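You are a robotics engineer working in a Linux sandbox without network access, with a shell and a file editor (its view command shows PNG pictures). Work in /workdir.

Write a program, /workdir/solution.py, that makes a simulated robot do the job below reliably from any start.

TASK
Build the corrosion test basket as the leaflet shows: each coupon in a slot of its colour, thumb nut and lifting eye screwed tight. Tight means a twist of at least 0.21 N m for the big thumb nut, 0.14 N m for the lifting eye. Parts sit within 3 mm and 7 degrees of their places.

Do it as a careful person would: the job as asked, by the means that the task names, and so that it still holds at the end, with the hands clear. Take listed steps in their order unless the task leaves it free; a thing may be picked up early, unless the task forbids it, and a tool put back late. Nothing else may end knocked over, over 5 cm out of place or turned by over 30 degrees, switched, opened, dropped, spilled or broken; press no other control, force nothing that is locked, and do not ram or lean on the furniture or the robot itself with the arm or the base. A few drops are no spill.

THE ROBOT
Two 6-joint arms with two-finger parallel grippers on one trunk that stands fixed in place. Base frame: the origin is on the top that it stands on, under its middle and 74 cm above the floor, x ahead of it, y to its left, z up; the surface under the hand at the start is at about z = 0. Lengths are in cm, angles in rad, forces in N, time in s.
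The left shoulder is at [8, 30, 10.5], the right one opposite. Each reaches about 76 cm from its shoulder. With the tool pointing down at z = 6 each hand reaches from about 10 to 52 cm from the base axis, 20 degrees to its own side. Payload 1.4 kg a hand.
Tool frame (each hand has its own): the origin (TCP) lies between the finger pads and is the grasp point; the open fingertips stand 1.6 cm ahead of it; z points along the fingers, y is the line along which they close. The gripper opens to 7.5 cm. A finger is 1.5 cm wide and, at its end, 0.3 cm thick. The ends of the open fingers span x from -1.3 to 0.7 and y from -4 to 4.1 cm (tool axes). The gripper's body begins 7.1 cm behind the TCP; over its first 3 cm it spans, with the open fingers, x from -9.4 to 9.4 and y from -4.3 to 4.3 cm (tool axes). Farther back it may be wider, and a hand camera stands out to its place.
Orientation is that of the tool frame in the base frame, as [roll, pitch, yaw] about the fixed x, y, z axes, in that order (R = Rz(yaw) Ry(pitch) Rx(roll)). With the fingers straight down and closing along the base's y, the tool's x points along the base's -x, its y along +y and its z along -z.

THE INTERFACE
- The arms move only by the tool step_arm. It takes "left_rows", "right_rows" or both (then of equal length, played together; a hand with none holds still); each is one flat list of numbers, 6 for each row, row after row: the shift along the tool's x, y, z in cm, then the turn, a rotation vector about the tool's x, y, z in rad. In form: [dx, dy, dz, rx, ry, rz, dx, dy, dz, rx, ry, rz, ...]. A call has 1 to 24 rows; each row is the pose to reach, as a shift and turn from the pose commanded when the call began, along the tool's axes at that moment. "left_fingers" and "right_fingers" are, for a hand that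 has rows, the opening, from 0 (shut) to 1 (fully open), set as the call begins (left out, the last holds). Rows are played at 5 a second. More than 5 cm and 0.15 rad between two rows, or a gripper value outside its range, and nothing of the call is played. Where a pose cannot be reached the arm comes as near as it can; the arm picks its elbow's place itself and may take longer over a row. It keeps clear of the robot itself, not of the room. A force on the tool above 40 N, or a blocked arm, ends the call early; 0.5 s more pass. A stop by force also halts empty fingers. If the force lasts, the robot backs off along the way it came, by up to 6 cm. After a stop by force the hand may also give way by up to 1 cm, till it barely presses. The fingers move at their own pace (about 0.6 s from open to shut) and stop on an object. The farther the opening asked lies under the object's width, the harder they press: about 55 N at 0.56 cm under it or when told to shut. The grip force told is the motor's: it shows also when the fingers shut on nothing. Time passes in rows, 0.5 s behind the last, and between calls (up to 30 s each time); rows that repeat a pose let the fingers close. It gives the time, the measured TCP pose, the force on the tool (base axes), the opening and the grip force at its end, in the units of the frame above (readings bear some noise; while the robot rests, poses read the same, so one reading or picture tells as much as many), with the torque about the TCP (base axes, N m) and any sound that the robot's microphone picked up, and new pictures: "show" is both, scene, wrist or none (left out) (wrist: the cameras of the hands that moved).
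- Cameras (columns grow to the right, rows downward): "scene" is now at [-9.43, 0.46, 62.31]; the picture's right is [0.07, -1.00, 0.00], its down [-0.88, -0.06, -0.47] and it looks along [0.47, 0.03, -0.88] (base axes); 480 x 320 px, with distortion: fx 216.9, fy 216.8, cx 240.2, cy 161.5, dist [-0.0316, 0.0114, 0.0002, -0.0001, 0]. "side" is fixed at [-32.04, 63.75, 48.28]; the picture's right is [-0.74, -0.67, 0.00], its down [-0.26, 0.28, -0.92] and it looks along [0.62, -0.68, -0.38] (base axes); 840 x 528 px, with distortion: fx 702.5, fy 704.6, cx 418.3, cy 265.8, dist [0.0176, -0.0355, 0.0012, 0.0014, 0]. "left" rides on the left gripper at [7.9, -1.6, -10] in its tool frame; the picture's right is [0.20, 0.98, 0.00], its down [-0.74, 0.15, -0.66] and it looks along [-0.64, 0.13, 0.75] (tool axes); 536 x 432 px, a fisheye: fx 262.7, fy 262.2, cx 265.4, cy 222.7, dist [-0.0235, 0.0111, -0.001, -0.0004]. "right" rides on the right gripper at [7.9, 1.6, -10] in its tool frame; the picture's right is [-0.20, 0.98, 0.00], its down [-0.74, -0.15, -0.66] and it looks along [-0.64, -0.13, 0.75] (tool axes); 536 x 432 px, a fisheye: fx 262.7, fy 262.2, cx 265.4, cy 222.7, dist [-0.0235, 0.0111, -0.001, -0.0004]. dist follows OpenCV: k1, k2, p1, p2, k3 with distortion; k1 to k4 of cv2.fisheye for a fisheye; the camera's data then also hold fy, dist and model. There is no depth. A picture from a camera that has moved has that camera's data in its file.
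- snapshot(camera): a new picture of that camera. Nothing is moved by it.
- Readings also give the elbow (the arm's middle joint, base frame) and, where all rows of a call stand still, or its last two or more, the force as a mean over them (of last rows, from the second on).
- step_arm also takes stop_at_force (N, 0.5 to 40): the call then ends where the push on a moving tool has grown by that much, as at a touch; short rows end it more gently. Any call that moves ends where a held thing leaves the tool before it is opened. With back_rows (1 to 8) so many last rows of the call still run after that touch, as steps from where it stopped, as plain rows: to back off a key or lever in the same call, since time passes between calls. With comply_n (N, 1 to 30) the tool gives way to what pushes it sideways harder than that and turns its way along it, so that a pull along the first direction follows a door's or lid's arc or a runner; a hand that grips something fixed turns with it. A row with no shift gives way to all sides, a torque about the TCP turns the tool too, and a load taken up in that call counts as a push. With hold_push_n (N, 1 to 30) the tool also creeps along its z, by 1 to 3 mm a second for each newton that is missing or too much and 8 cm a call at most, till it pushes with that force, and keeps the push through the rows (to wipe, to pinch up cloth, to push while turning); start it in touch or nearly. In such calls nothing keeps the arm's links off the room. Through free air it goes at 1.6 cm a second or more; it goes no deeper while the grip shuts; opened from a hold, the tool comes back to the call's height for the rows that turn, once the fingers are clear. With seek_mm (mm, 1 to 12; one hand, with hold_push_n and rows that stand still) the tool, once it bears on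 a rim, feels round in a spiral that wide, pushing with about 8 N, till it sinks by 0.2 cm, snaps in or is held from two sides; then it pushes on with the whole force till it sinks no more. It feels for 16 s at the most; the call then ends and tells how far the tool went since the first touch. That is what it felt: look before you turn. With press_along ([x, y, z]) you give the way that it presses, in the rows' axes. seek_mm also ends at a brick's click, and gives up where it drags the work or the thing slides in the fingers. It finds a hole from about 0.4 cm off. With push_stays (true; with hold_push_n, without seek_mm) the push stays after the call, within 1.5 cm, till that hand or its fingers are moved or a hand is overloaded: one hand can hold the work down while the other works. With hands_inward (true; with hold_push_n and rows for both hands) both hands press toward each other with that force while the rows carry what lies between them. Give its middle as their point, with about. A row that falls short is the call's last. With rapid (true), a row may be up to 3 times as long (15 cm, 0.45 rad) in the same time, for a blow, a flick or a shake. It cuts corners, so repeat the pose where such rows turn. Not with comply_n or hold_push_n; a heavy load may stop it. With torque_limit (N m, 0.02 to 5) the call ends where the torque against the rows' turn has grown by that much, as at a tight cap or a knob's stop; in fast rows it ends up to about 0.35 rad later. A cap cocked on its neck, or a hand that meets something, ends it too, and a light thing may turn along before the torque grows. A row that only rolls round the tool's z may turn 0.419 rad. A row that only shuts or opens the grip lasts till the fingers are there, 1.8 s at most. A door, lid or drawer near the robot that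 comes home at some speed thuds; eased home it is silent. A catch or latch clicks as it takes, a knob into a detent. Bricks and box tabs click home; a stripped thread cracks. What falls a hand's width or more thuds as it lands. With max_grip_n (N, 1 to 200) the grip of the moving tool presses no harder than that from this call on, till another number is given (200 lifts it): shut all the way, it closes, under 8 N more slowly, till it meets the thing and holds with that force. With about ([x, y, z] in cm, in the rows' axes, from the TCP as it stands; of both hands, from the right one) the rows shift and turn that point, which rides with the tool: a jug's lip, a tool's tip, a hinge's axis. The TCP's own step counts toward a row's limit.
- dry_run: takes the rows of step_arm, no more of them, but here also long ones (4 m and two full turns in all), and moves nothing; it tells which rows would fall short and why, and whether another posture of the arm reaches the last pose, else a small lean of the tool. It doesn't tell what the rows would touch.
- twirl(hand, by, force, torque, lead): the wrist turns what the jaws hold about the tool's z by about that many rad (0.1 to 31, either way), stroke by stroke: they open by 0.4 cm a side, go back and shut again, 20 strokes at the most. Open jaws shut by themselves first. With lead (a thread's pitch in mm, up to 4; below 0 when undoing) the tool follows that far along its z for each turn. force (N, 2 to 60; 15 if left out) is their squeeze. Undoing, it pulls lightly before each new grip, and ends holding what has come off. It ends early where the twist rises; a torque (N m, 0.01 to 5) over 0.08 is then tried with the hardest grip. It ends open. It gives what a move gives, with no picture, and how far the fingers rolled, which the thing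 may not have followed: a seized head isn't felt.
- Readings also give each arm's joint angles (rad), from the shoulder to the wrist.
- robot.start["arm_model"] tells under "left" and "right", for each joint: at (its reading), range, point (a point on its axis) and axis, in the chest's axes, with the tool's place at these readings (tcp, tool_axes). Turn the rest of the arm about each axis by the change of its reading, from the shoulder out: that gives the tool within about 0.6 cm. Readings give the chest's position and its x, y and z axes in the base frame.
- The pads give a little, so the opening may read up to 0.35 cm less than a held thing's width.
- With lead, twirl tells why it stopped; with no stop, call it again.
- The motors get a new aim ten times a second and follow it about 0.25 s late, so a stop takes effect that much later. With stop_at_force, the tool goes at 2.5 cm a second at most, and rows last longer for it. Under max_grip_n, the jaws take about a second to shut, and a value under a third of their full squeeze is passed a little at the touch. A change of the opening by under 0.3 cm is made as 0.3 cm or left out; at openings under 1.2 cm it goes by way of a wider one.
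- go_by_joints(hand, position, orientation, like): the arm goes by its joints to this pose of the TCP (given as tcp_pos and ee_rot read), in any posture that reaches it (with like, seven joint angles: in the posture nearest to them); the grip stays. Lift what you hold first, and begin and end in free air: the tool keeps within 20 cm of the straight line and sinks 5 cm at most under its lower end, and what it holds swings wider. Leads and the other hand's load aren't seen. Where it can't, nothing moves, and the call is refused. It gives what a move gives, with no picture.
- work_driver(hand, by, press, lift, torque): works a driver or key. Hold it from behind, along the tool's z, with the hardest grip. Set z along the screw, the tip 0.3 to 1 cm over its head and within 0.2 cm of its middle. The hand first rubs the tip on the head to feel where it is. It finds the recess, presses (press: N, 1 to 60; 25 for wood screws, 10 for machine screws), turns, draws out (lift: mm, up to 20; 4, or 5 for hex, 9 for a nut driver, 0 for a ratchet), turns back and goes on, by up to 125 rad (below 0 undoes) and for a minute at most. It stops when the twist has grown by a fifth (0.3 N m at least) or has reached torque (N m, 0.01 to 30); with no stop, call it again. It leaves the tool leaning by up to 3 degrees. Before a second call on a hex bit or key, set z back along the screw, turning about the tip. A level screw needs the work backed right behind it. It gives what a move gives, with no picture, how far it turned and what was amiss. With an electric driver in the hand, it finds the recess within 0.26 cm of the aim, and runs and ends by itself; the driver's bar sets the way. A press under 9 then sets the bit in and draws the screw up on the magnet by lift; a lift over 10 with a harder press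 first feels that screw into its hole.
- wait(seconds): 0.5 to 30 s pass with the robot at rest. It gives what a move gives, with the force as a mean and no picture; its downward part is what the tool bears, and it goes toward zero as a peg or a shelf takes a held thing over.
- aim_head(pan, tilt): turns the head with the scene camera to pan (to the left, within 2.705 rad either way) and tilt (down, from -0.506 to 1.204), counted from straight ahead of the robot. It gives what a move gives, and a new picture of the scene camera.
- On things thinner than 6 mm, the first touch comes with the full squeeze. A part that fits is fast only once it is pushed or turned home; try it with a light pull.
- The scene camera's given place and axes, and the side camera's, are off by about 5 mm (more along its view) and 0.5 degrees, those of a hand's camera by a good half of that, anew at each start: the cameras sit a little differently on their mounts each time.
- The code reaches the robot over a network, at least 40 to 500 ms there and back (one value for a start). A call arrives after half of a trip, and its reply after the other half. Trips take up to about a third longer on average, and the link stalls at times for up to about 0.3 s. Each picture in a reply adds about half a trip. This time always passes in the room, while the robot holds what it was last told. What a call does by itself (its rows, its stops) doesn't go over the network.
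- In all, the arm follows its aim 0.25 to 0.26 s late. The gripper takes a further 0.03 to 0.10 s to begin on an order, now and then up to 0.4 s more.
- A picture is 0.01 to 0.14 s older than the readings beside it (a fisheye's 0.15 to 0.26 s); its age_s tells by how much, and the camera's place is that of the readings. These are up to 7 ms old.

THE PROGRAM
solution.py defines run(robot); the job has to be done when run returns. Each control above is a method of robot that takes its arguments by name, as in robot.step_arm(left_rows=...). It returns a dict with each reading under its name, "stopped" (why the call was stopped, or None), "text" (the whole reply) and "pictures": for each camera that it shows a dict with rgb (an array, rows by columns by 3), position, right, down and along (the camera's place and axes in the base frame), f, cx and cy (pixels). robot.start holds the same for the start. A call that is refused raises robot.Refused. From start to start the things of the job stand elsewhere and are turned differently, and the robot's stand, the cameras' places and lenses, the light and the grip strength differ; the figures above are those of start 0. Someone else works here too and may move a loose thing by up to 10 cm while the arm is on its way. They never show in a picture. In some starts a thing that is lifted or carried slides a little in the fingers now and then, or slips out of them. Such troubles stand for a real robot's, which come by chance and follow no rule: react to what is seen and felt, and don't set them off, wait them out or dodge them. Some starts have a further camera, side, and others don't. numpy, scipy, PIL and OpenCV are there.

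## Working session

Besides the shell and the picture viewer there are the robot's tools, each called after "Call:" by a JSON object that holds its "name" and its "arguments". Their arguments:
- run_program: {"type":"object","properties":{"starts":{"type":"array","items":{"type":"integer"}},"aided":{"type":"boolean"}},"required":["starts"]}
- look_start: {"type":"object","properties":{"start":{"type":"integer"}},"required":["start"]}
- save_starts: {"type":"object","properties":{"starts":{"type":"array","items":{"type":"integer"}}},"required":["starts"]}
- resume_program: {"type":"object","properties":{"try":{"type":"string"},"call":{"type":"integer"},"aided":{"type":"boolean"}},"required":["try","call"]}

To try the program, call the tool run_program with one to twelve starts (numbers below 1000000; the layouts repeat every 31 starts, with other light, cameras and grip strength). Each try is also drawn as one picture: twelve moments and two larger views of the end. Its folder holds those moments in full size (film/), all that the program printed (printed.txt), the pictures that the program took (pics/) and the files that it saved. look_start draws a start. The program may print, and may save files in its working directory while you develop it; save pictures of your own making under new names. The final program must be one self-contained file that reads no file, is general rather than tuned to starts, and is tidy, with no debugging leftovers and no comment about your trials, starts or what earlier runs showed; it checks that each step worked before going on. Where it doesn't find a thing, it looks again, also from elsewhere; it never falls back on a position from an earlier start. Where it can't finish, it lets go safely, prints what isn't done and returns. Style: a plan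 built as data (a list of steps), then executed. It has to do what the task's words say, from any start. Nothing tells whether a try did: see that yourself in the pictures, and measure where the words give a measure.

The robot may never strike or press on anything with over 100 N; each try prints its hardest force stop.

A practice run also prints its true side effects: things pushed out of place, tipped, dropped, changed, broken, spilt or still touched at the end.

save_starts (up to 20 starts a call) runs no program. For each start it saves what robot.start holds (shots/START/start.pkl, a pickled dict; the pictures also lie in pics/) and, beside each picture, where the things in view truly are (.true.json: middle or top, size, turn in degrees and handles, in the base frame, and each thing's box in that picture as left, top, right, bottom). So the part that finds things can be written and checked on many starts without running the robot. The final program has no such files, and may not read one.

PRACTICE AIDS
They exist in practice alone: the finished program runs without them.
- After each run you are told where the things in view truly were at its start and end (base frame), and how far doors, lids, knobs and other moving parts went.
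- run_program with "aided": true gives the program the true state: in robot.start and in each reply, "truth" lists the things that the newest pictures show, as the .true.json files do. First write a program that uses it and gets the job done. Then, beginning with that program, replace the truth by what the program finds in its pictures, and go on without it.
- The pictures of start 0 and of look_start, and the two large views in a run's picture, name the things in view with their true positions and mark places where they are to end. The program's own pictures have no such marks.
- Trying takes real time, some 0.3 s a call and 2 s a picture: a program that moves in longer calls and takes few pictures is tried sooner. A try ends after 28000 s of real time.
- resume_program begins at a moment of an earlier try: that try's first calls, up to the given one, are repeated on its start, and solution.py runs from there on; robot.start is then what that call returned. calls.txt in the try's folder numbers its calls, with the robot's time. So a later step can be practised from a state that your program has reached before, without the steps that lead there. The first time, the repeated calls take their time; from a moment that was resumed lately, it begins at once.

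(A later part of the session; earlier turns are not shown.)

```bash
cd /workdir && cat src/f_arm.py src/g_bench.py
```

```text
# ---------------------------------------------------------------- calibration and motion

class Trouble(Exception):
    """A step did not work out."""


class Calibration:
    """A Kalman filter over both arms' errors and the places of the large things that their cameras see.

    An arm has six joint offsets, three joint compliances and six errors of its camera's mount."""

    ARM_SPREAD = np.r_[[1.5 * DEG] * 6, 0.1 * DEG, 0.15 * DEG, 0.6 * DEG, 0.16, 0.16, 0.32, [0.004] * 3]
    ARM_MEAN = np.r_[[0] * 6, 0.08 * DEG, 0.1 * DEG, 0.7 * DEG, [0] * 6]
    PLAY = np.diag(np.square([0.09, 0.09, 0.07, 0.003, 0.003, 0.003]))
    LANDMARKS = ("foot", "carrier", "keeper", "rack")

    def __init__(self):
        self.slots = {"left": np.arange(15), "right": np.arange(15, 30)}
        self.slots.update({name: 30 + 3 * i + np.arange(3) for i, name in enumerate(self.LANDMARKS)})
        self.state = np.r_[self.ARM_MEAN, self.ARM_MEAN, np.zeros(12)]
        self.covariance = np.diag(np.r_[self.ARM_SPREAD, self.ARM_SPREAD, np.ones(12)] ** 2)

    def joint_errors(self, side, q, state=None):
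        x = (self.state if state is None else state)[self.slots[side]]
        return x[:6] + (x[6:9] * gravity_torques(q)) @ np.eye(6)[1:4]

    def mount_error(self, side, state=None):
        x = (self.state if state is None else state)[self.slots[side]]
        return pose(x[9:12], x[12:])

    def landmark(self, name, state=None):
        x, y, yaw = (self.state if state is None else state)[self.slots[name]]
        return at(x, y, 0, yaw)

    def put(self, name, T, spread=(1.0, 1.0, 0.3)):
        """Starts afresh with a landmark that is new or has moved."""
        slot = self.slots[name]
        self.state[slot] = T[0, 3], T[1, 3], yaw_of(T)
        self.covariance[slot, :] = self.covariance[:, slot] = 0
        self.covariance[slot, slot] = np.square(spread)

    def jacobian(self, predict, slots):
        back, J = inv(predict(self.state)), np.zeros((6, len(self.state)))
        for i in slots:
            J[:, i] = twist(back @ predict(self.state + 1e-5 * (np.arange(len(self.state)) == i))) / 1e-5
        return J

    def update(self, predict, slots, seen, information, noise, gate=60.0):
        """Takes in that the pose predict(state) was seen; False, and no change, where the two cannot agree."""
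        noise = np.linalg.inv(information + 1e-3 * np.eye(6)) + noise
        before = self.state
        for _ in range(2):
            J = self.jacobian(predict, slots)
            surprise = twist(inv(predict(self.state)) @ seen) + J @ (self.state - before)
            expected = J @ self.covariance @ J.T + noise
            gain = self.covariance @ J.T @ np.linalg.inv(expected)
            self.state = before + gain @ surprise
        if surprise @ np.linalg.solve(expected, surprise) > gate:
            self.state = before
            return False
        self.covariance = self.covariance - gain @ expected @ gain.T
        return True


class Arm:
    """One arm. Poses given to it and told by it are true ones: the calibration is applied here."""

    FRICTION = np.array([5, 9, 10, 10, 9, 6]) * 1e-3
    DITHER = np.array([5, 10, -12, 12, 10, 8]) * 1e-3
    STIFFNESS = np.array([80, 80, 80, 10, 10, 10])
    OPEN = 7.5

    def __init__(self, robot, side, calibration):
        self.robot, self.side, self.calibration = robot, side, calibration
        self.take_in(robot.start)
        self.mount = inv(forward(side, self.read)) @ View(robot.start["pictures"][side]).pose
        self.aim, self.aim_known = self.read, False
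        self.droop, self.load, self.parked = np.zeros(6), 0.0, False

    def take_in(self, reply):
        T = np.eye(4)
        T[:3, :3] = Rotation.from_euler("xyz", reply[self.side + "_ee_rot"]).as_matrix()
        T[:3, 3] = reply[self.side + "_tcp_pos"]
        self.read = inverse(self.side, T)
        self.gap = reply[self.side + "_finger_gap"]
        self.force = np.array(reply[self.side + "_ft_force"])
        self.torque = np.array(reply[self.side + "_wrist_torque"])

    @property
    def joints(self):
        return self.read + self.calibration.joint_errors(self.side, self.read)

    @property
    def pose(self):
        return forward(self.side, self.joints)

    def camera(self, state=None):
        q = self.read + self.calibration.joint_errors(self.side, self.read, state)
        return forward(self.side, q) @ self.mount @ self.calibration.mount_error(self.side, state)

    def look(self):
        view = View(self.robot.snapshot(camera=self.side)["pictures"][self.side])
        view.pose = self.camera()
        return view

    def reading_for(self, q):
        return q - self.calibration.joint_errors(self.side, q)

    def slack(self, T):
        """How far the joints stay inside their limits at tool pose T (or a stack); below zero where it is out of reach."""
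        q = self.reading_for(inverse(self.side, T))
        return np.minimum(q - JOINT_LOW, JOINT_HIGH - q).min(-1)

    def solve(self, T):
        if self.slack(T) < -0.02:
            raise Trouble(f"the {self.side} arm cannot reach a pose")
        return inverse(self.side, T)

    def play(self, commands, opening=None, **options):
        """Sends joint commands as rows, with more rows between where a step would be too long."""
        rows, last = [], self.aim
        for q in np.clip(commands, JOINT_LOW + 0.002, JOINT_HIGH - 0.002):
            step = twist(inv(forward(self.side, last)) @ forward(self.side, q))
            count = int(max(norm(step[:3]) / 4.5, norm(step[3:]) / 0.135)) + 1
            rows += [last + (q - last) * (i + 1) / count for i in range(count)]
            last = q
        if opening is not None:
            options[self.side + "_fingers"] = float(np.clip(opening / self.OPEN, 0, 1))
        for first in range(0, len(rows), 24):
            chunk, back = rows[first:first + 24], inv(forward(self.side, self.aim))
            flat = [float(x) for T in forward(self.side, chunk) for x in twist(back @ T)]
            reply = self.robot.step_arm(**{self.side + "_rows": flat}, **options)
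            self.take_in(reply)
            self.aim = chunk[-1]
            if reply["stopped"]:
                self.aim, self.aim_known = self.read, False
                raise Trouble(f"the {self.side} arm was stopped: {reply['stopped']}")

    def command_for(self, path):
        """The joint commands under which the arm, with what it carries, rests at these true joint angles."""
        path = np.atleast_2d(path)
        heights = forward(self.side, (path[:, None] + 1e-4 * np.eye(7, 6)).reshape(-1, 6))[:, 2, 3].reshape(-1, 7)
        sag = self.load * (heights[:, :6] - heights[:, 6:]) / 1e-4 / 100 / self.STIFFNESS
        return self.reading_for(path) + sag + self.droop

    def follow(self, path, **options):
        """Goes through true joint angles, leading each joint by what its friction holds back."""
        wanted = self.command_for(path)
        led = wanted + self.FRICTION * np.clip(np.diff(np.r_[[self.joints], path], axis=0) / 0.001, -1, 1)
        self.play(np.r_[led, led[-1:], wanted[-1:]], **options)

    def straight(self, T, start=None, pace=1.5, **options):
        """Moves the tool along a straight line, pace cm a row."""
        start = self.pose if start is None else start
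        step = twist(inv(start) @ T)
        count = int(max(norm(step[:3]) / pace, norm(step[3:]) / (0.05 * pace))) + 1
        self.follow([self.solve(between(start, T, (i + 1) / count)) for i in range(count)], **options)

    def miss(self, T, point):
        """How far a point that rides with the tool is from where tool pose T would have it."""
        return apply(self.pose, point) - apply(T, point)

    def settle(self, T, point=AXIS, within=0.07, tries=3):
        """Shakes the joints out of their friction, ever less, until the point is where tool pose T has it."""
        wanted = self.solve(T)
        for attempt in range(tries + (not self.aim_known)):
            askew = norm(twist(inv(T) @ self.pose)[3:])
            if self.aim_known and norm(self.miss(T, point) * [1, 1, 0.5]) < within and askew < 0.2 * within:
                return
            shakes = [size * (-1) ** i * self.DITHER for i, size in enumerate(np.linspace(2.4, 0.6, 7))] + [0]
            self.play([self.command_for(wanted)[0] + shake for shake in shakes])
            if self.aim_known:
                self.droop = np.clip(self.droop + 0.6 * (wanted - self.joints), -0.04, 0.04)
            else:
                self.aim, self.aim_known, self.droop = self.read, True, np.zeros(6)

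    def fingers(self, opening, force=200, rows=3):
        self.play([self.aim] * rows, opening, max_grip_n=force)


# ---------------------------------------------------------------- what is on the bench

RACK_SEATS = {
    **{f"coupon {i + 1}": ("coupon", at(4.2 * i - 10.5, 3.0, 0.4, PI / 2)) for i in range(6)},
    **{f"guard rod {i + 1}": ("guard", at(2.1 + 4.2 * i, -3.2, 0.4)) for i in range(3)},
    "washer": ("washer", at(-10.5, -3.2, 2.8)),
}
# The bench top, the robot's mast and the arms' bases.
FIXTURES = [(*cylinder(200, -5, 0), 0), (*cylinder(5.4, 0, 5.5), 0), (*cylinder(4.4, 0, 12), 0),
            (*cylinder(3.2, 0, 60, -1.0), 0)] + [(*cylinder(5.0, 0, 15, x, y), 0) for x, y, _ in SHOULDERS.values()]
CLUTTER_HEIGHT = 17.0
PARKED = np.array([1.5, 0.0, 1.35, 1.3, 0, 0])
JOINT_LEVERS = np.array([45, 45, 40, 25, 20, 14])


class Bench:
    """The arms, the things as last seen, and ways to move among them."""

    def __init__(self, robot):
        self.robot = robot
        self.calibration = Calibration()
        self.arms = {side: Arm(robot, side, self.calibration) for side in SHOULDERS}
        self.things = {}
        self.clutter = np.full(MAP.shape[:2], 99.0)
        self.random = np.random.default_rng(0)

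    def add(self, name, T, posture=None):
        """Notes a thing that rests on the bench, roughly at the place T."""
        thing = self.things.setdefault(name, Thing(name, name, T))
        thing.posture = thing.posture if posture is None else posture
        thing.local, thing.bearer, thing.sighted = T @ thing.posture, None, False
        if name in Calibration.LANDMARKS:
            self.calibration.put(name, T)
        if name == "rack" and "washer" not in self.things:
            self.things.update({part: Thing(part, kind, seat, thing) for part, (kind, seat) in RACK_SEATS.items()})
        return thing

    def borne_by(self, bearer):
        return [thing for thing in self.things.values() if thing.bearer is bearer]

    def family(self, thing):
        return [thing] + [member for child in self.borne_by(thing) for member in self.family(child)]

    def load_of(self, arm):
        return [member for held in self.borne_by(arm) for member in self.family(held)]

    def obstacles(self, but=()):
        standing = [thing for thing in self.things.values() if thing not in but and thing.root.bearer is None]
        return np.array(FIXTURES + [row for thing in standing for row in thing.blocks()])

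    def balls(self, arm, gap):
        """The hand and what it holds as balls in the tool's axes."""
        balls = [hand_balls(arm.side, gap)]
        for thing in self.load_of(arm):
            own = thing.balls()
            balls.append(np.c_[apply(inv(arm.pose) @ thing.pose, own[:, :3]), own[:, 3]])
        return np.concatenate(balls)

    def room(self, poses, balls, blocks):
        """For each pose, how far each ball stays from the blocks and the clutter."""
        points = balls[:, :3] @ np.swapaxes(poses[:, :3, :3], 1, 2) + poses[:, None, :3, 3]
        low, high = points.min((0, 1)) - 5, points.max((0, 1)) + 5
        size = blocks[:, 2:5].sum(1)[:, None]
        near = ((blocks[:, :2] + size > low[:2]) & (blocks[:, :2] - size < high[:2])).all(1) & (blocks[:, 6] > low[2])
        free = np.hypot(self.clutter[cells_of(points)], np.maximum(points[..., 2] - CLUTTER_HEIGHT, 0))
        if near.any():
            free = np.minimum(free, distances(points.astype(np.float32), blocks[near].astype(np.float32)).min(2))
        return free - balls[:, 3]

    def route(self, arm, goal, gap, margin):
        """Joint angles to pass on the way to the tool pose goal: straight there, or by way of places higher up."""
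        balls, blocks = self.balls(arm, gap), self.obstacles()
        first, last = arm.joints, arm.solve(goal)
        ends = forward(arm.side, [first, last])
        room = self.room(ends, balls, blocks)

        def free(a, b):
            count = int(norm((b - a) * JOINT_LEVERS) / 1.0) + 2
            poses = forward(arm.side, np.linspace(a, b, count))
            away = np.linalg.norm(poses[:, None, :3, 3] - ends[:, :3, 3], axis=2)
            needed = np.minimum(margin, (np.minimum(room, 1.0).min(1) - 0.2 + 0.2 * away).min(1))
            return all((self.room(poses[i::4], balls, blocks).min(1) >= needed[i::4]).all() for i in range(min(4, count)))

        def above(T, q, rise):
            for lean in (0, 10, 20, 30, 45, 60):
                raised = moved(T, rise * UP)
                raised[:3, :3] = pose(rotvec=polar(lean * DEG, q[0] - PI / 2))[:3, :3] @ T[:3, :3]
                if arm.slack(raised) > 0.05:
                    return [inverse(arm.side, raised)]
            return []

        def anywhere(q):
            turn = q[0] + self.random.normal(0, 0.3)
            place = SHOULDERS[arm.side] + polar(self.random.uniform(18, 42), turn, self.random.uniform(4, 20))
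            T = tool(place, turn + self.random.uniform(-1, 1), self.random.uniform(0.3, 0.9))
            return [inverse(arm.side, T)] if arm.slack(T) > 0.05 else []

        if free(first, last):
            return [last]
        outs, ins = [first], [last]
        for rise in (2, 4, 7, 11, 16, 22) + (None,) * 60:
            for near, far, T in ((outs, ins, ends[0]), (ins, outs, ends[1])):
                for q in above(T, near[0], rise) if rise else anywhere(near[0]):
                    parent = next((way for way in near if free(way[-6:], q)), None)
                    if parent is None:
                        continue
                    near.append(np.r_[parent, q])
                    for other in far:
                        if free(q, other[-6:]):
                            a, b = (near[-1], other) if near is outs else (other, near[-1])
                            return list(a.reshape(-1, 6)[1:]) + list(b.reshape(-1, 6)[::-1])
        raise Trouble(f"the {arm.side} arm finds no free way")

    def go(self, arm, goal, opening=None, margin=2.2):
        """Brings the tool to the pose goal, clear of everything, with the other arm out of the way."""
        for other in self.arms.values():
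            if other is not arm:
                self.park(other)
        self.travel(arm, goal, opening, margin)

    def travel(self, arm, goal, opening, margin):
        path, last = [], arm.joints
        for q in self.route(arm, goal, max(arm.gap, opening or 0), margin):
            count = int(norm((q - last) * JOINT_LEVERS) / (3.0 if arm.load > 8 else 5.5)) + 2
            path += list(last + np.outer(0.5 - 0.5 * np.cos(np.arange(1, count + 1) * PI / count), q - last))
            last = q
        arm.parked = False
        arm.follow(np.array(path), opening=opening)

    def approach(self, arm, goal):
        """A short move, in a straight line if nothing is in the way."""
        start = arm.pose
        poses = np.array([between(start, goal, share) for share in np.linspace(0, 1, 12)])
        if arm.slack(poses).min() > 0 and self.room(poses, self.balls(arm, arm.gap), self.obstacles()).min() > 0.1:
            if norm(goal[:3, 3] - start[:3, 3]) > 1.5:
                arm.straight(goal)
        else:
            self.travel(arm, goal, None, 1.0)

    def withdraw(self, arm, T, rise):
        """Takes the open fingers off what they held at the tool pose T: upward, or backward where there is more room."""
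        balls, blocks, options = self.balls(arm, arm.gap), self.obstacles(), []
        for way in (UP, UP - T[:3, 2], -T[:3, 2], -T[:3, 2] * [1, 1, 0] + 0.01 * UP):
            poses = np.array([moved(T, way / norm(way) * far) for far in np.linspace(0.3, rise, 8)])
            poses = poses[np.cumprod(arm.slack(poses) > 0) > 0]
            if len(poses):
                room = self.room(poses, balls, blocks).min(1)
                options.append((min(room.min(), 0.25) * 10 + min(room[-1], 1.0) + len(poses) / 8 - 0.05 * len(options), poses[-1]))
        if options:
            arm.straight(max(options, key=lambda option: option[0])[1], T, pace=0.8)

    def park(self, arm):
        if not arm.parked:
            self.travel(arm, forward(arm.side, PARKED * [1 if arm.side == "left" else -1, 1, 1, 1, 1, 1]), None, 3.0)
            arm.parked = True
```

```bash
cd /workdir && cat src/h_plan.py src/i_sight.py
```

```text
# ---------------------------------------------------------------- choosing grips

PAD = np.array([0.05, 0.0, 1.1])
YAWS = np.arange(24) * 15 * DEG


class Handle:
    """The ways to hold a kind of part: one for each lean and yaw of the tool, with the pads on the part's axis.

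    tip is the height of the fingertips on the part; keyed parts are held at these yaws only;
    a part looks the same when turned by symmetry steps of yaw."""

    def __init__(self, kind, tip, width, weight, symmetry=1, keyed=range(24), leans=range(-30, 51, 10)):
        self.width, self.weight, self.symmetry = width, weight, symmetry
        self.squeeze = 60 if weight > 1.5 else 35
        self.hover = KINDS[kind][1][-1][-1] - tip + 1.2
        sink = lambda lean: 0 if kind == "eye" else 0.45 * np.cos(lean) + 0.62 * abs(np.sin(lean))
        self.holds = np.array([[tool((tip + sink(lean)) * UP, yaw, lean) @ pose(-PAD) for yaw in YAWS]
                               for lean in np.array(leans) * DEG])
        balls = hand_balls("left", width + 1.8)
        points = balls[:, :3] @ np.swapaxes(self.holds[..., :3, :3], -1, -2) + self.holds[..., None, :3, 3]
        room = distances(points, np.array(Thing(kind, kind, np.eye(4)).blocks())).min(-1) - balls[:, 3]
        self.usable = (room / needed_room(balls)).min(-1) > 0.7
        self.usable[:, [i for i in range(24) if i not in keyed]] = False


def needed_room(balls):
    """The fingertips may come closer to things than the rest of the hand."""
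    return 0.12 + 0.07 * np.linalg.norm(balls[:, :3] - PAD, axis=1) * (balls[:, 2] < 0.5)


HANDLES = {
    "foot": Handle("foot", 10.5, 0.8, 12.3, 24),
    "carrier": Handle("carrier", 2.05, 2.4, 2.0, 24, leans=(-25, -20, -15, 0, 15, 30, 45)),
    "sleeve": Handle("sleeve", 2.3, 1.8, 0.0),
    "coupon": Handle("coupon", 5.4, 0.3, 0.3, 12, (0, 12), range(-30, 51, 5)),
    "guard": Handle("guard", 5.6, 1.0, 0.4),
    "keeper": Handle("keeper", 1.05, 2.4, 1.0, 8),
    "washer": Handle("washer", -0.2, 2.5, 0.0),
    "nut": Handle("nut", 0.25, 3.2, 0.4),
    "eye": Handle("eye", EYE_RING, 3.1, 0.4, 1, (6, 18), [*range(-110, -39, 10), *range(40, 111, 10)]),
}
COLLAR = Handle("eye", 0.9, 2.1, 0.4, 1, (0, 12), range(-20, 31, 10))


class Grip:
    """An arm, the tool's pose in the part's axes, and where it is to put the part."""

    def __init__(self, merit, arm, hold, goal):
        self.merit, self.arm, self.hold, self.goal = merit, arm, hold, goal


class Planner:
    """Finds the arm and the grip that suit a part both where it is and where it is to go."""

    def __init__(self, bench):
        self.bench = bench

    def rate(self, arm, thing, T, rise, wanted, spare=1.8, handle=None):
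        """The merit of each wanted hold on the thing at pose T, reached from rise cm above; 0 where it will not do."""
        handle = handle or HANDLES[thing.kind]
        tools, merits = T @ handle.holds[wanted], np.zeros(wanted.shape)
        slack = np.minimum(arm.slack(tools), arm.slack(moved(tools, rise * UP)))
        merit, reached = np.zeros(len(tools)), slack > 0.04
        if reached.any():
            balls = hand_balls(arm.side, handle.width + spare)
            room = self.bench.room(tools[reached], balls, self.bench.obstacles(self.bench.family(thing)))
            ratio = room / needed_room(balls)
            tips, rest = ratio[:, balls[:, 2] > 0.5].min(1), ratio[:, balls[:, 2] <= 0.5].min(1)
            lean = np.arccos(-tools[reached, 2, 2])
            merit[reached] = (np.minimum(slack[reached] / 0.2, 1) + np.minimum(rest / 2, 1) + 0.6 - 0.5 * lean) \
                * (rest > 0.8) * (tips > 0.3)
        merits[wanted] = np.maximum(merit, 0)
        return merits

    def at_rest(self, arm, thing, T, wanted=True):
        handle = HANDLES[thing.kind]
        return self.rate(arm, thing, T, 3.0 if tilt_of(T) > 0.3 else handle.hover, handle.usable & wanted)

    def at_goal(self, arm, thing, goal, rise):
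        """Merits at the goal, by the tool's lean and its yaw in the goal's axes."""
        handle = HANDLES[thing.kind]
        wanted = np.any([np.roll(handle.usable, i, 1) for i in range(0, 24, handle.symmetry)], 0)
        return self.rate(arm, thing, goal, rise, wanted, 0.9)

    @staticmethod
    def pair(arm, handle, picks, places, goal):
        shifts = np.arange(0, 24, handle.symmetry)
        turned_places = np.array([np.roll(places, -shift, 1) for shift in shifts])
        least = np.minimum(picks, turned_places)
        merit = (least > 0) * (0.7 * least + 0.15 * (picks + turned_places))
        k, lean, yaw = np.unravel_index(merit.argmax(), merit.shape)
        return Grip(merit[k, lean, yaw], arm, handle.holds[lean, yaw], goal @ at(0, 0, 0, YAWS[shifts[k]]))

    def direct(self, thing, goal, rise):
        """The best grip for taking the thing straight to the goal, and the best merit at the goal alone."""
        grips, best_place = [], 0.0
        for arm in self.bench.arms.values():
            places = self.at_goal(arm, thing, goal, rise)
            picks = self.at_rest(arm, thing, thing.pose, places.any(1)[:, None])
            grips.append(self.pair(arm, HANDLES[thing.kind], picks, places, goal))
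            best_place = max(best_place, places.max())
        return max(grips, key=lambda grip: grip.merit), best_place

    def free_places(self, radius, but):
        """Places between the arms where a thing of this radius can stand, and the room around it there."""
        places = np.array([(x, y, 0.5) for x in np.arange(12, 42, 1.5) for y in np.arange(-24, 24.1, 1.5)])
        blocks = self.bench.obstacles(but)[1:]
        blocks[:, 5] = 0
        room = np.minimum(distances(places, blocks).min(1), self.bench.clutter[cells_of(places)] - 2) - radius
        return places[room > 1.2, :2], room[room > 1.2]

    def detour(self, thing, goal, rise):
        """The best grip for putting the thing down somewhere from where it can go straight to the goal."""
        handle, arms = HANDLES[thing.kind], list(self.bench.arms.values())
        picks = {arm: self.at_rest(arm, thing, thing.pose) for arm in arms}
        places = {arm: self.at_goal(arm, thing, goal, rise) for arm in arms}
        spots, room = self.free_places(max(thing.shape[0][4], 2.5), self.bench.family(thing))
        reach = np.array([np.linalg.norm(spots - shoulder[:2], axis=1) for shoulder in SHOULDERS.values()])
        order = np.argsort(np.maximum(reach.max(0), 38) - 2 * np.minimum(room, 6))
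        best, tried = Grip(0.0, None, None, None), []
        for spot in spots[order]:
            if len(tried) == 12 or best.merit > 1.8:
                break
            if all(norm(spot - other) > 5 for other in tried):
                tried.append(spot)
                for T in (at(*spot, 0, yaw) @ thing.posture for yaw in YAWS[::2]):
                    there = {arm: self.at_rest(arm, thing, T, (picks[arm] > 0) | places[arm].any(1)[:, None]) for arm in arms}
                    onward = max(self.pair(arm, handle, there[arm], places[arm], goal).merit for arm in arms)
                    for arm in arms:
                        merits = np.minimum(np.minimum(picks[arm], there[arm]), onward)
                        if merits.max() > best.merit:
                            best = Grip(merits.max(), arm, handle.holds.reshape(-1, 4, 4)[merits.argmax()], T)
        return best

    def stroke(self, thing, T, rise):
        """The best arm and hold for half turns of a part at T; the hold is the one in the middle of the stroke."""
        handle, grips = COLLAR if thing.kind == "eye" else HANDLES[thing.kind], []
        for arm in self.bench.arms.values():
            wanted = np.tile(handle.usable.any(1)[:, None], 24)
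            merits = self.rate(arm, thing, T, rise, wanted, 5.2 - handle.width, handle)
            merits = np.min([np.roll(merits, shift, 1) for shift in range(-7, 8)], 0)
            grips.append(Grip(merits.max(), arm, handle.holds.reshape(-1, 4, 4)[merits.argmax()], T))
        return max(grips, key=lambda grip: grip.merit)

    def viewpoints(self, thing, arms):
        """Arms and tool poses for a clear look at a thing, the best first and each well apart from the others."""
        bench, target, options = self.bench, thing.middle, []
        solids = [solid for other in bench.things.values() if other.root is not thing.root for solid in other.solids(other.pose)]
        back = {"rack": 17, "foot": 15, "carrier": 11, "keeper": 11}.get(thing.kind, 8) + 4 * (not thing.sighted)
        for arm in arms:
            heading = np.arctan2(*(target - SHOULDERS[arm.side])[1::-1])
            choices = np.array([(yaw, lean) for yaw in range(-90, 91, 15) for lean in range(0, 61, 10)]) * DEG
            tools = np.array([tool(target, heading + yaw, lean) @ at(0, 0, -back) for yaw, lean in choices])
            slack = arm.slack(tools)
            room = bench.room(tools, bench.balls(arm, Arm.OPEN), bench.obstacles()).min(1)
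            merit = (np.minimum(slack / 0.3, 1) + np.minimum(room / 4, 1) - 0.2 * np.abs(choices[:, 0])
                     - np.abs(choices[:, 1] - 0.35) - 0.02 * norm(target - SHOULDERS[arm.side]) - 0.25 * arm.parked)
            options += [(merit[i], arm, tools[i]) for i in np.flatnonzero((slack > 0.08) & (room > 2.3))
                        if not hidden((tools[i] @ arm.mount)[:3, 3], target[None], solids, 1.0)[0]]
        chosen = []
        for _, arm, T in sorted(options, key=lambda option: -option[0]):
            if all(norm((T @ arm.mount - S @ other.mount)[:3, 3]) > 9 for other, S in chosen):
                chosen.append((arm, T))
        return chosen

    def aiming_poses(self, arm, thing, entry):
        """Tool poses near the part's entry from which the camera sees past what the hand holds, the best first."""
        bench, options = self.bench, []
        aside = 7.5 if thing.shape[0][4] > 3 else 2.5
        shifts = [polar(aside, yaw, rise) for yaw in YAWS for rise in (1.6, 3.0)] + [1.6 * UP] * (aside < 3)
        tools = np.array([moved(entry, shift) @ inv(thing.local) for shift in shifts])
        room = bench.room(tools, bench.balls(arm, arm.gap), bench.obstacles()).min(1)
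        foot, marks = bench.things["foot"], [polar(5.6, yaw, 1.2) for yaw in YAWS[::2]] + [z * UP for z in (6, 9, 12, 14.5)]
        marks = np.r_[apply(foot.pose, marks), [entry[:3, 3]] * 8]
        for T, shift, slack, free in zip(tools, shifts, arm.slack(tools), room):
            if slack > 0.03 and free > 0.3:
                solids = [solid_at(T, solid) for solid in hand_solids(arm.gap)] + thing.solids(T @ thing.local)
                clear = 1 - hidden((T @ arm.mount)[:3, 3], marks, solids, 0.2).mean()
                options.append((3 * clear + min(slack / 0.2, 1) + min(free, 1) - 0.25 * norm(shift), T))
        return [T for _, T in sorted(options, key=lambda option: -option[0])][::3]

    def rehearse(self, steps, station, limit):
        """The cost of the steps with the foot at this station; gives up at the limit."""
        things, cost = self.bench.things, 0.0
        before = [(thing, thing.local, thing.bearer) for thing in things.values()]
        things["foot"].local = station
        for step in steps:
            if cost >= limit:
                break
            thing = things[step.part]
            goal = things[step.on].pose @ step.seat
            if step.action == "screw":
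                merit = self.stroke(thing, goal, step.depth + 0.2).merit
            else:
                grip, at_goal = self.direct(thing, goal, step.depth + 0.8)
                merit = grip.merit
                if merit < 0.45 * at_goal and thing.bearer is None:
                    at_rest = max(self.at_rest(arm, thing, thing.pose).max() for arm in self.bench.arms.values())
                    merit = max(merit, 0.45 * min(at_rest, at_goal))
                thing.local, thing.bearer = step.seat, things[step.on]
            cost += (2.6 - merit) ** 2 if merit else 50
        for thing, local, bearer in before:
            thing.local, thing.bearer = local, bearer
        return cost

    def station(self, steps):
        """Where to build: a grip that moves the foot there, or None where it stands well as it is."""
        foot = self.bench.things["foot"]
        spots, room = self.free_places(6.0, [foot])
        left, right = (np.linalg.norm(spots - shoulder[:2], axis=1) for shoulder in SHOULDERS.values())
        awkward = (np.maximum(left - 35, 0) + np.maximum(right - 32, 0) + np.maximum(26 - np.minimum(left, right), 0)
                   + np.maximum(18 - spots[:, 0], 0) + np.maximum(3 - room, 0))
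        best, least, tried = None, self.rehearse(steps, foot.pose, np.inf) - 1.5, []
        for spot in spots[np.argsort(awkward)]:
            if len(tried) >= (5 if least < 10 else 14):
                break
            if all(norm(spot - other) > 3.5 for other in tried):
                tried.append(spot)
                options = []
                for station in (at(*spot, 0, yaw_of(foot.pose) + yaw) for yaw in YAWS[::2]):
                    grip = self.direct(foot, station, 5.5)[0]
                    if grip.merit:
                        options.append((0.3 * (2.6 - grip.merit) ** 2 + self.rehearse(steps[:1], station, np.inf), grip))
                for _, grip in sorted(options, key=lambda option: option[0])[:2]:
                    cost = 0.3 * (2.6 - grip.merit) ** 2 + self.rehearse(steps, grip.goal, least)
                    if cost < least:
                        best, least = grip, cost
        return best, least




# ---------------------------------------------------------------- seeing

HEAD_AIMS = [(0.0, 1.1), (0.35, 1.0), (-0.35, 1.0), (0.0, 0.8)]


class Eyes:
    """Finds things in the pictures and keeps the bench's notes up to date."""

    def __init__(self, bench):
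        self.bench = bench

    def scene(self):
        survey = Survey(View(self.bench.robot.snapshot(camera="scene")["pictures"]["scene"]))
        survey.explain(FIXTURES[1:3])
        return survey

    def screens(self, arm, but):
        """The solids that may hide something from the arm's camera."""
        others = [thing for thing in self.bench.things.values() if thing not in but]
        return [solid_at(arm.pose, solid) for solid in hand_solids(arm.gap)] \
            + [solid for thing in others for solid in thing.solids(thing.pose)]

    @staticmethod
    def model(frame, shown, members=()):
        """The edges of the shown things in the axes of frame; each of the members may hide them."""
        poses = {thing: inv(frame) @ thing.pose for thing in [*shown, *members]}
        solids = {thing: thing.solids(poses[thing]) for thing in members}

        def edges(eye):
            rows = []
            for thing in shown:
                own = placed(poses[thing], thing.edges(apply(inv(poses[thing]), eye)))
                others = [solid for other in members if other is not thing for solid in solids[other]]
                rows.append(own[~hidden(eye, own[:, :3] + 0.12 * UP, others, 0.08)])
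            return np.concatenate(rows)
        return edges

    def find_mount(self, arm, view):
        """Finds the camera's place on the hand from the outline of the open fingers."""
        calibration, edges = self.bench.calibration, finger_edges(arm.gap)
        predict = lambda state: inv(arm.mount @ calibration.mount_error(arm.side, state))
        found = fit(view, lambda eye: edges, view.pose @ predict(None), [0.3] * 3 + [0.004] * 3, (), (9, 7, 5, 3, 2, 1.5, 1.5))
        noise = np.diag(np.square([0.02, 0.01, 0.03, 0.003, 0.003, 0.003]))
        return found.share > 0.7 and calibration.update(predict, calibration.slots[arm.side][9:],
                                                        inv(view.pose) @ found.pose, found.information, noise)

    def spread(self, arm, T, slots=(), landmark=None):
        """How far something at T, or a landmark, may seem to lie off, by what the calibration does not know."""
        calibration = self.bench.calibration
        predict = lambda state: inv(arm.camera(state)) @ (calibration.landmark(landmark, state) if landmark else T)
        J = calibration.jacobian(predict, np.r_[calibration.slots[arm.side], slots].astype(int))
        return np.sqrt(np.diag(J @ calibration.covariance @ J.T + 4 * calibration.PLAY))

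    def sight(self, arm, view, thing, in_passing=False):
        """Fits a landmark with what it bears, and lets the calibration learn from it."""
        calibration, name, family = self.bench.calibration, thing.name, self.bench.family(thing)
        shown = [member for member in family if name == "rack" or member.kind in Calibration.LANDMARKS]
        model, screens = self.model(thing.pose, shown, family), self.screens(arm, family)
        spread = self.spread(arm, None, calibration.slots[name], name)
        heights = (0.0,) if spread[2] < 0.3 else np.arange(-2, 3) * spread[2]
        guesses, span = [calibration.landmark(name) @ at(0, 0, z) for z in heights], max(2.5 * spread[:2].max(), 0.8)
        if in_passing and len(visible_edges(view, model, guesses[0], screens)) < 60:
            return False
        loose, step = np.maximum(spread, [0.5, 0.5, 0, 0, 0, 0.05]), max(0.12, span / 18)
        reaches = (3, 2, 1.5, 1.5) if spread[3:].max() < 0.012 else (8, 6, 5, 4, 3, 2, 1.5, 1.5)
        if not thing.sighted and name == "rack":
            guesses = [guess @ at(0, 0, 0, yaw * DEG + half) for guess in guesses for yaw in (-4, 0, 4) for half in (0, PI)]
        elif not thing.sighted:
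            def round_edges(eye):
                edges = model(eye)
                return edges[np.abs(np.linalg.norm(edges[:, :2], axis=1) - 3.5) > 2.05]
            rough = fit(view, round_edges, search(view, round_edges, guesses, span, step, screens), loose, screens, reaches)
            guesses, span = [rough.pose @ at(0, 0, 0, yaw) for yaw in np.arange(0, 360, 2.5) * DEG], 0.0
        found = fit(view, model, search(view, model, guesses, span, step, screens), loose, screens, reaches)
        if found.share < (0.75 if in_passing else 0.6) or found.count < 30 or (not thing.sighted and found.information[5, 5] < 1e4):
            return False
        seen = inv(view.pose) @ found.pose
        learn = lambda: calibration.update(lambda state: inv(arm.camera(state)) @ calibration.landmark(name, state),
                                           np.r_[calibration.slots[arm.side], calibration.slots[name]],
                                           seen, found.information / (4 if in_passing else 1), calibration.PLAY)
        if not (thing.sighted and learn()):
            if in_passing:
                return False
            calibration.put(name, found.pose, (2.0, 2.0, 0.3))
            if not learn():
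                return False
        for landmark in self.bench.borne_by(None):
            if landmark.name in Calibration.LANDMARKS:
                landmark.local = calibration.landmark(landmark.name)
        view.pose = arm.camera()
        if not in_passing:
            thing.local, thing.sighted = view.pose @ seen, True
        return True

    def look(self, arm, but):
        """A picture of the arm's camera; the calibration learns from the landmarks that it shows besides this thing."""
        view = arm.look()
        for thing in self.bench.borne_by(None):
            if thing.name in Calibration.LANDMARKS and thing.sighted and thing is not but.root \
                    and norm(thing.middle - view.pose[:3, 3]) < 38:
                self.sight(arm, view, thing, in_passing=True)
        return view

    def spot(self, arm, view, thing):
        """Fits a small part on the bench."""
        frame, screens, lying = thing.pose @ inv(thing.posture), self.screens(arm, [thing]), thing.lying
        model, frame = self.model(frame, [thing]), at(*frame[:2, 3], 0, yaw_of(frame))
        height = self.spread(arm, frame)[2]
        yaws = np.arange(0, 360, 12) * DEG if lying and not thing.sighted else (0.0,)
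        guess = search(view, model, [frame @ at(0, 0, 0, yaw) for yaw in yaws], 2.0 if thing.sighted else 3.5, 0.15, screens)
        found = fit(view, model, guess, [1, 1, height, 0.005, 0.005, 0.2 if lying else 0.01], screens)
        if found.share < 0.55 or found.count < 15:
            return False
        thing.local, thing.sighted = at(*found.pose[:3, 3], yaw_of(found.pose)) @ thing.posture, True
        return True

    def refine(self, arm, view, thing, frame, spread, reaches=(3, 2, 1.5, 1.5)):
        """Fits a thing on its bearer, where it may lie off by spread along and about the axes of frame."""
        found = fit(view, self.model(frame, [thing]), frame, spread, self.screens(arm, [thing]), reaches)
        if found.share < 0.6 or found.count < 8:
            return False
        thing.local = inv(thing.bearer.pose) @ found.pose @ inv(frame) @ thing.pose
        return True

    def see(self, arm, view, thing):
        """Fits a thing wherever it is noted to be; False if it is not there."""
        if thing.bearer is arm:
            return self.refine(arm, view, thing, arm.pose, [0.25, 0.06, 0.15, 0.015, 0.04, 0.015], (6, 4, 3, 2, 1.5, 1.5))
        if thing.bearer is not None:
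            return self.see(arm, view, thing.root) and self.refine(arm, view, thing, thing.pose, [0.08, 0.08, 0.05, 0.02, 0.02, 0.01])
        return self.sight(arm, view, thing) if thing.name in Calibration.LANDMARKS else self.spot(arm, view, thing)

    def colour(self, arm, view, thing, points):
        """The redness and greenness of those of these points on a thing that are in sight."""
        points = apply(thing.pose, points)
        uv = view.project(points)
        clear = view.inside(uv) & ~hidden(view.pose[:3, 3], points, self.screens(arm, [thing]), 0.1)
        if clear.sum() < 3:
            return None
        red, green, blue = np.log(np.maximum(np.median(view.sample(uv[clear]), 0), 0) + 4)
        return np.array([red - blue, green - blue])
```

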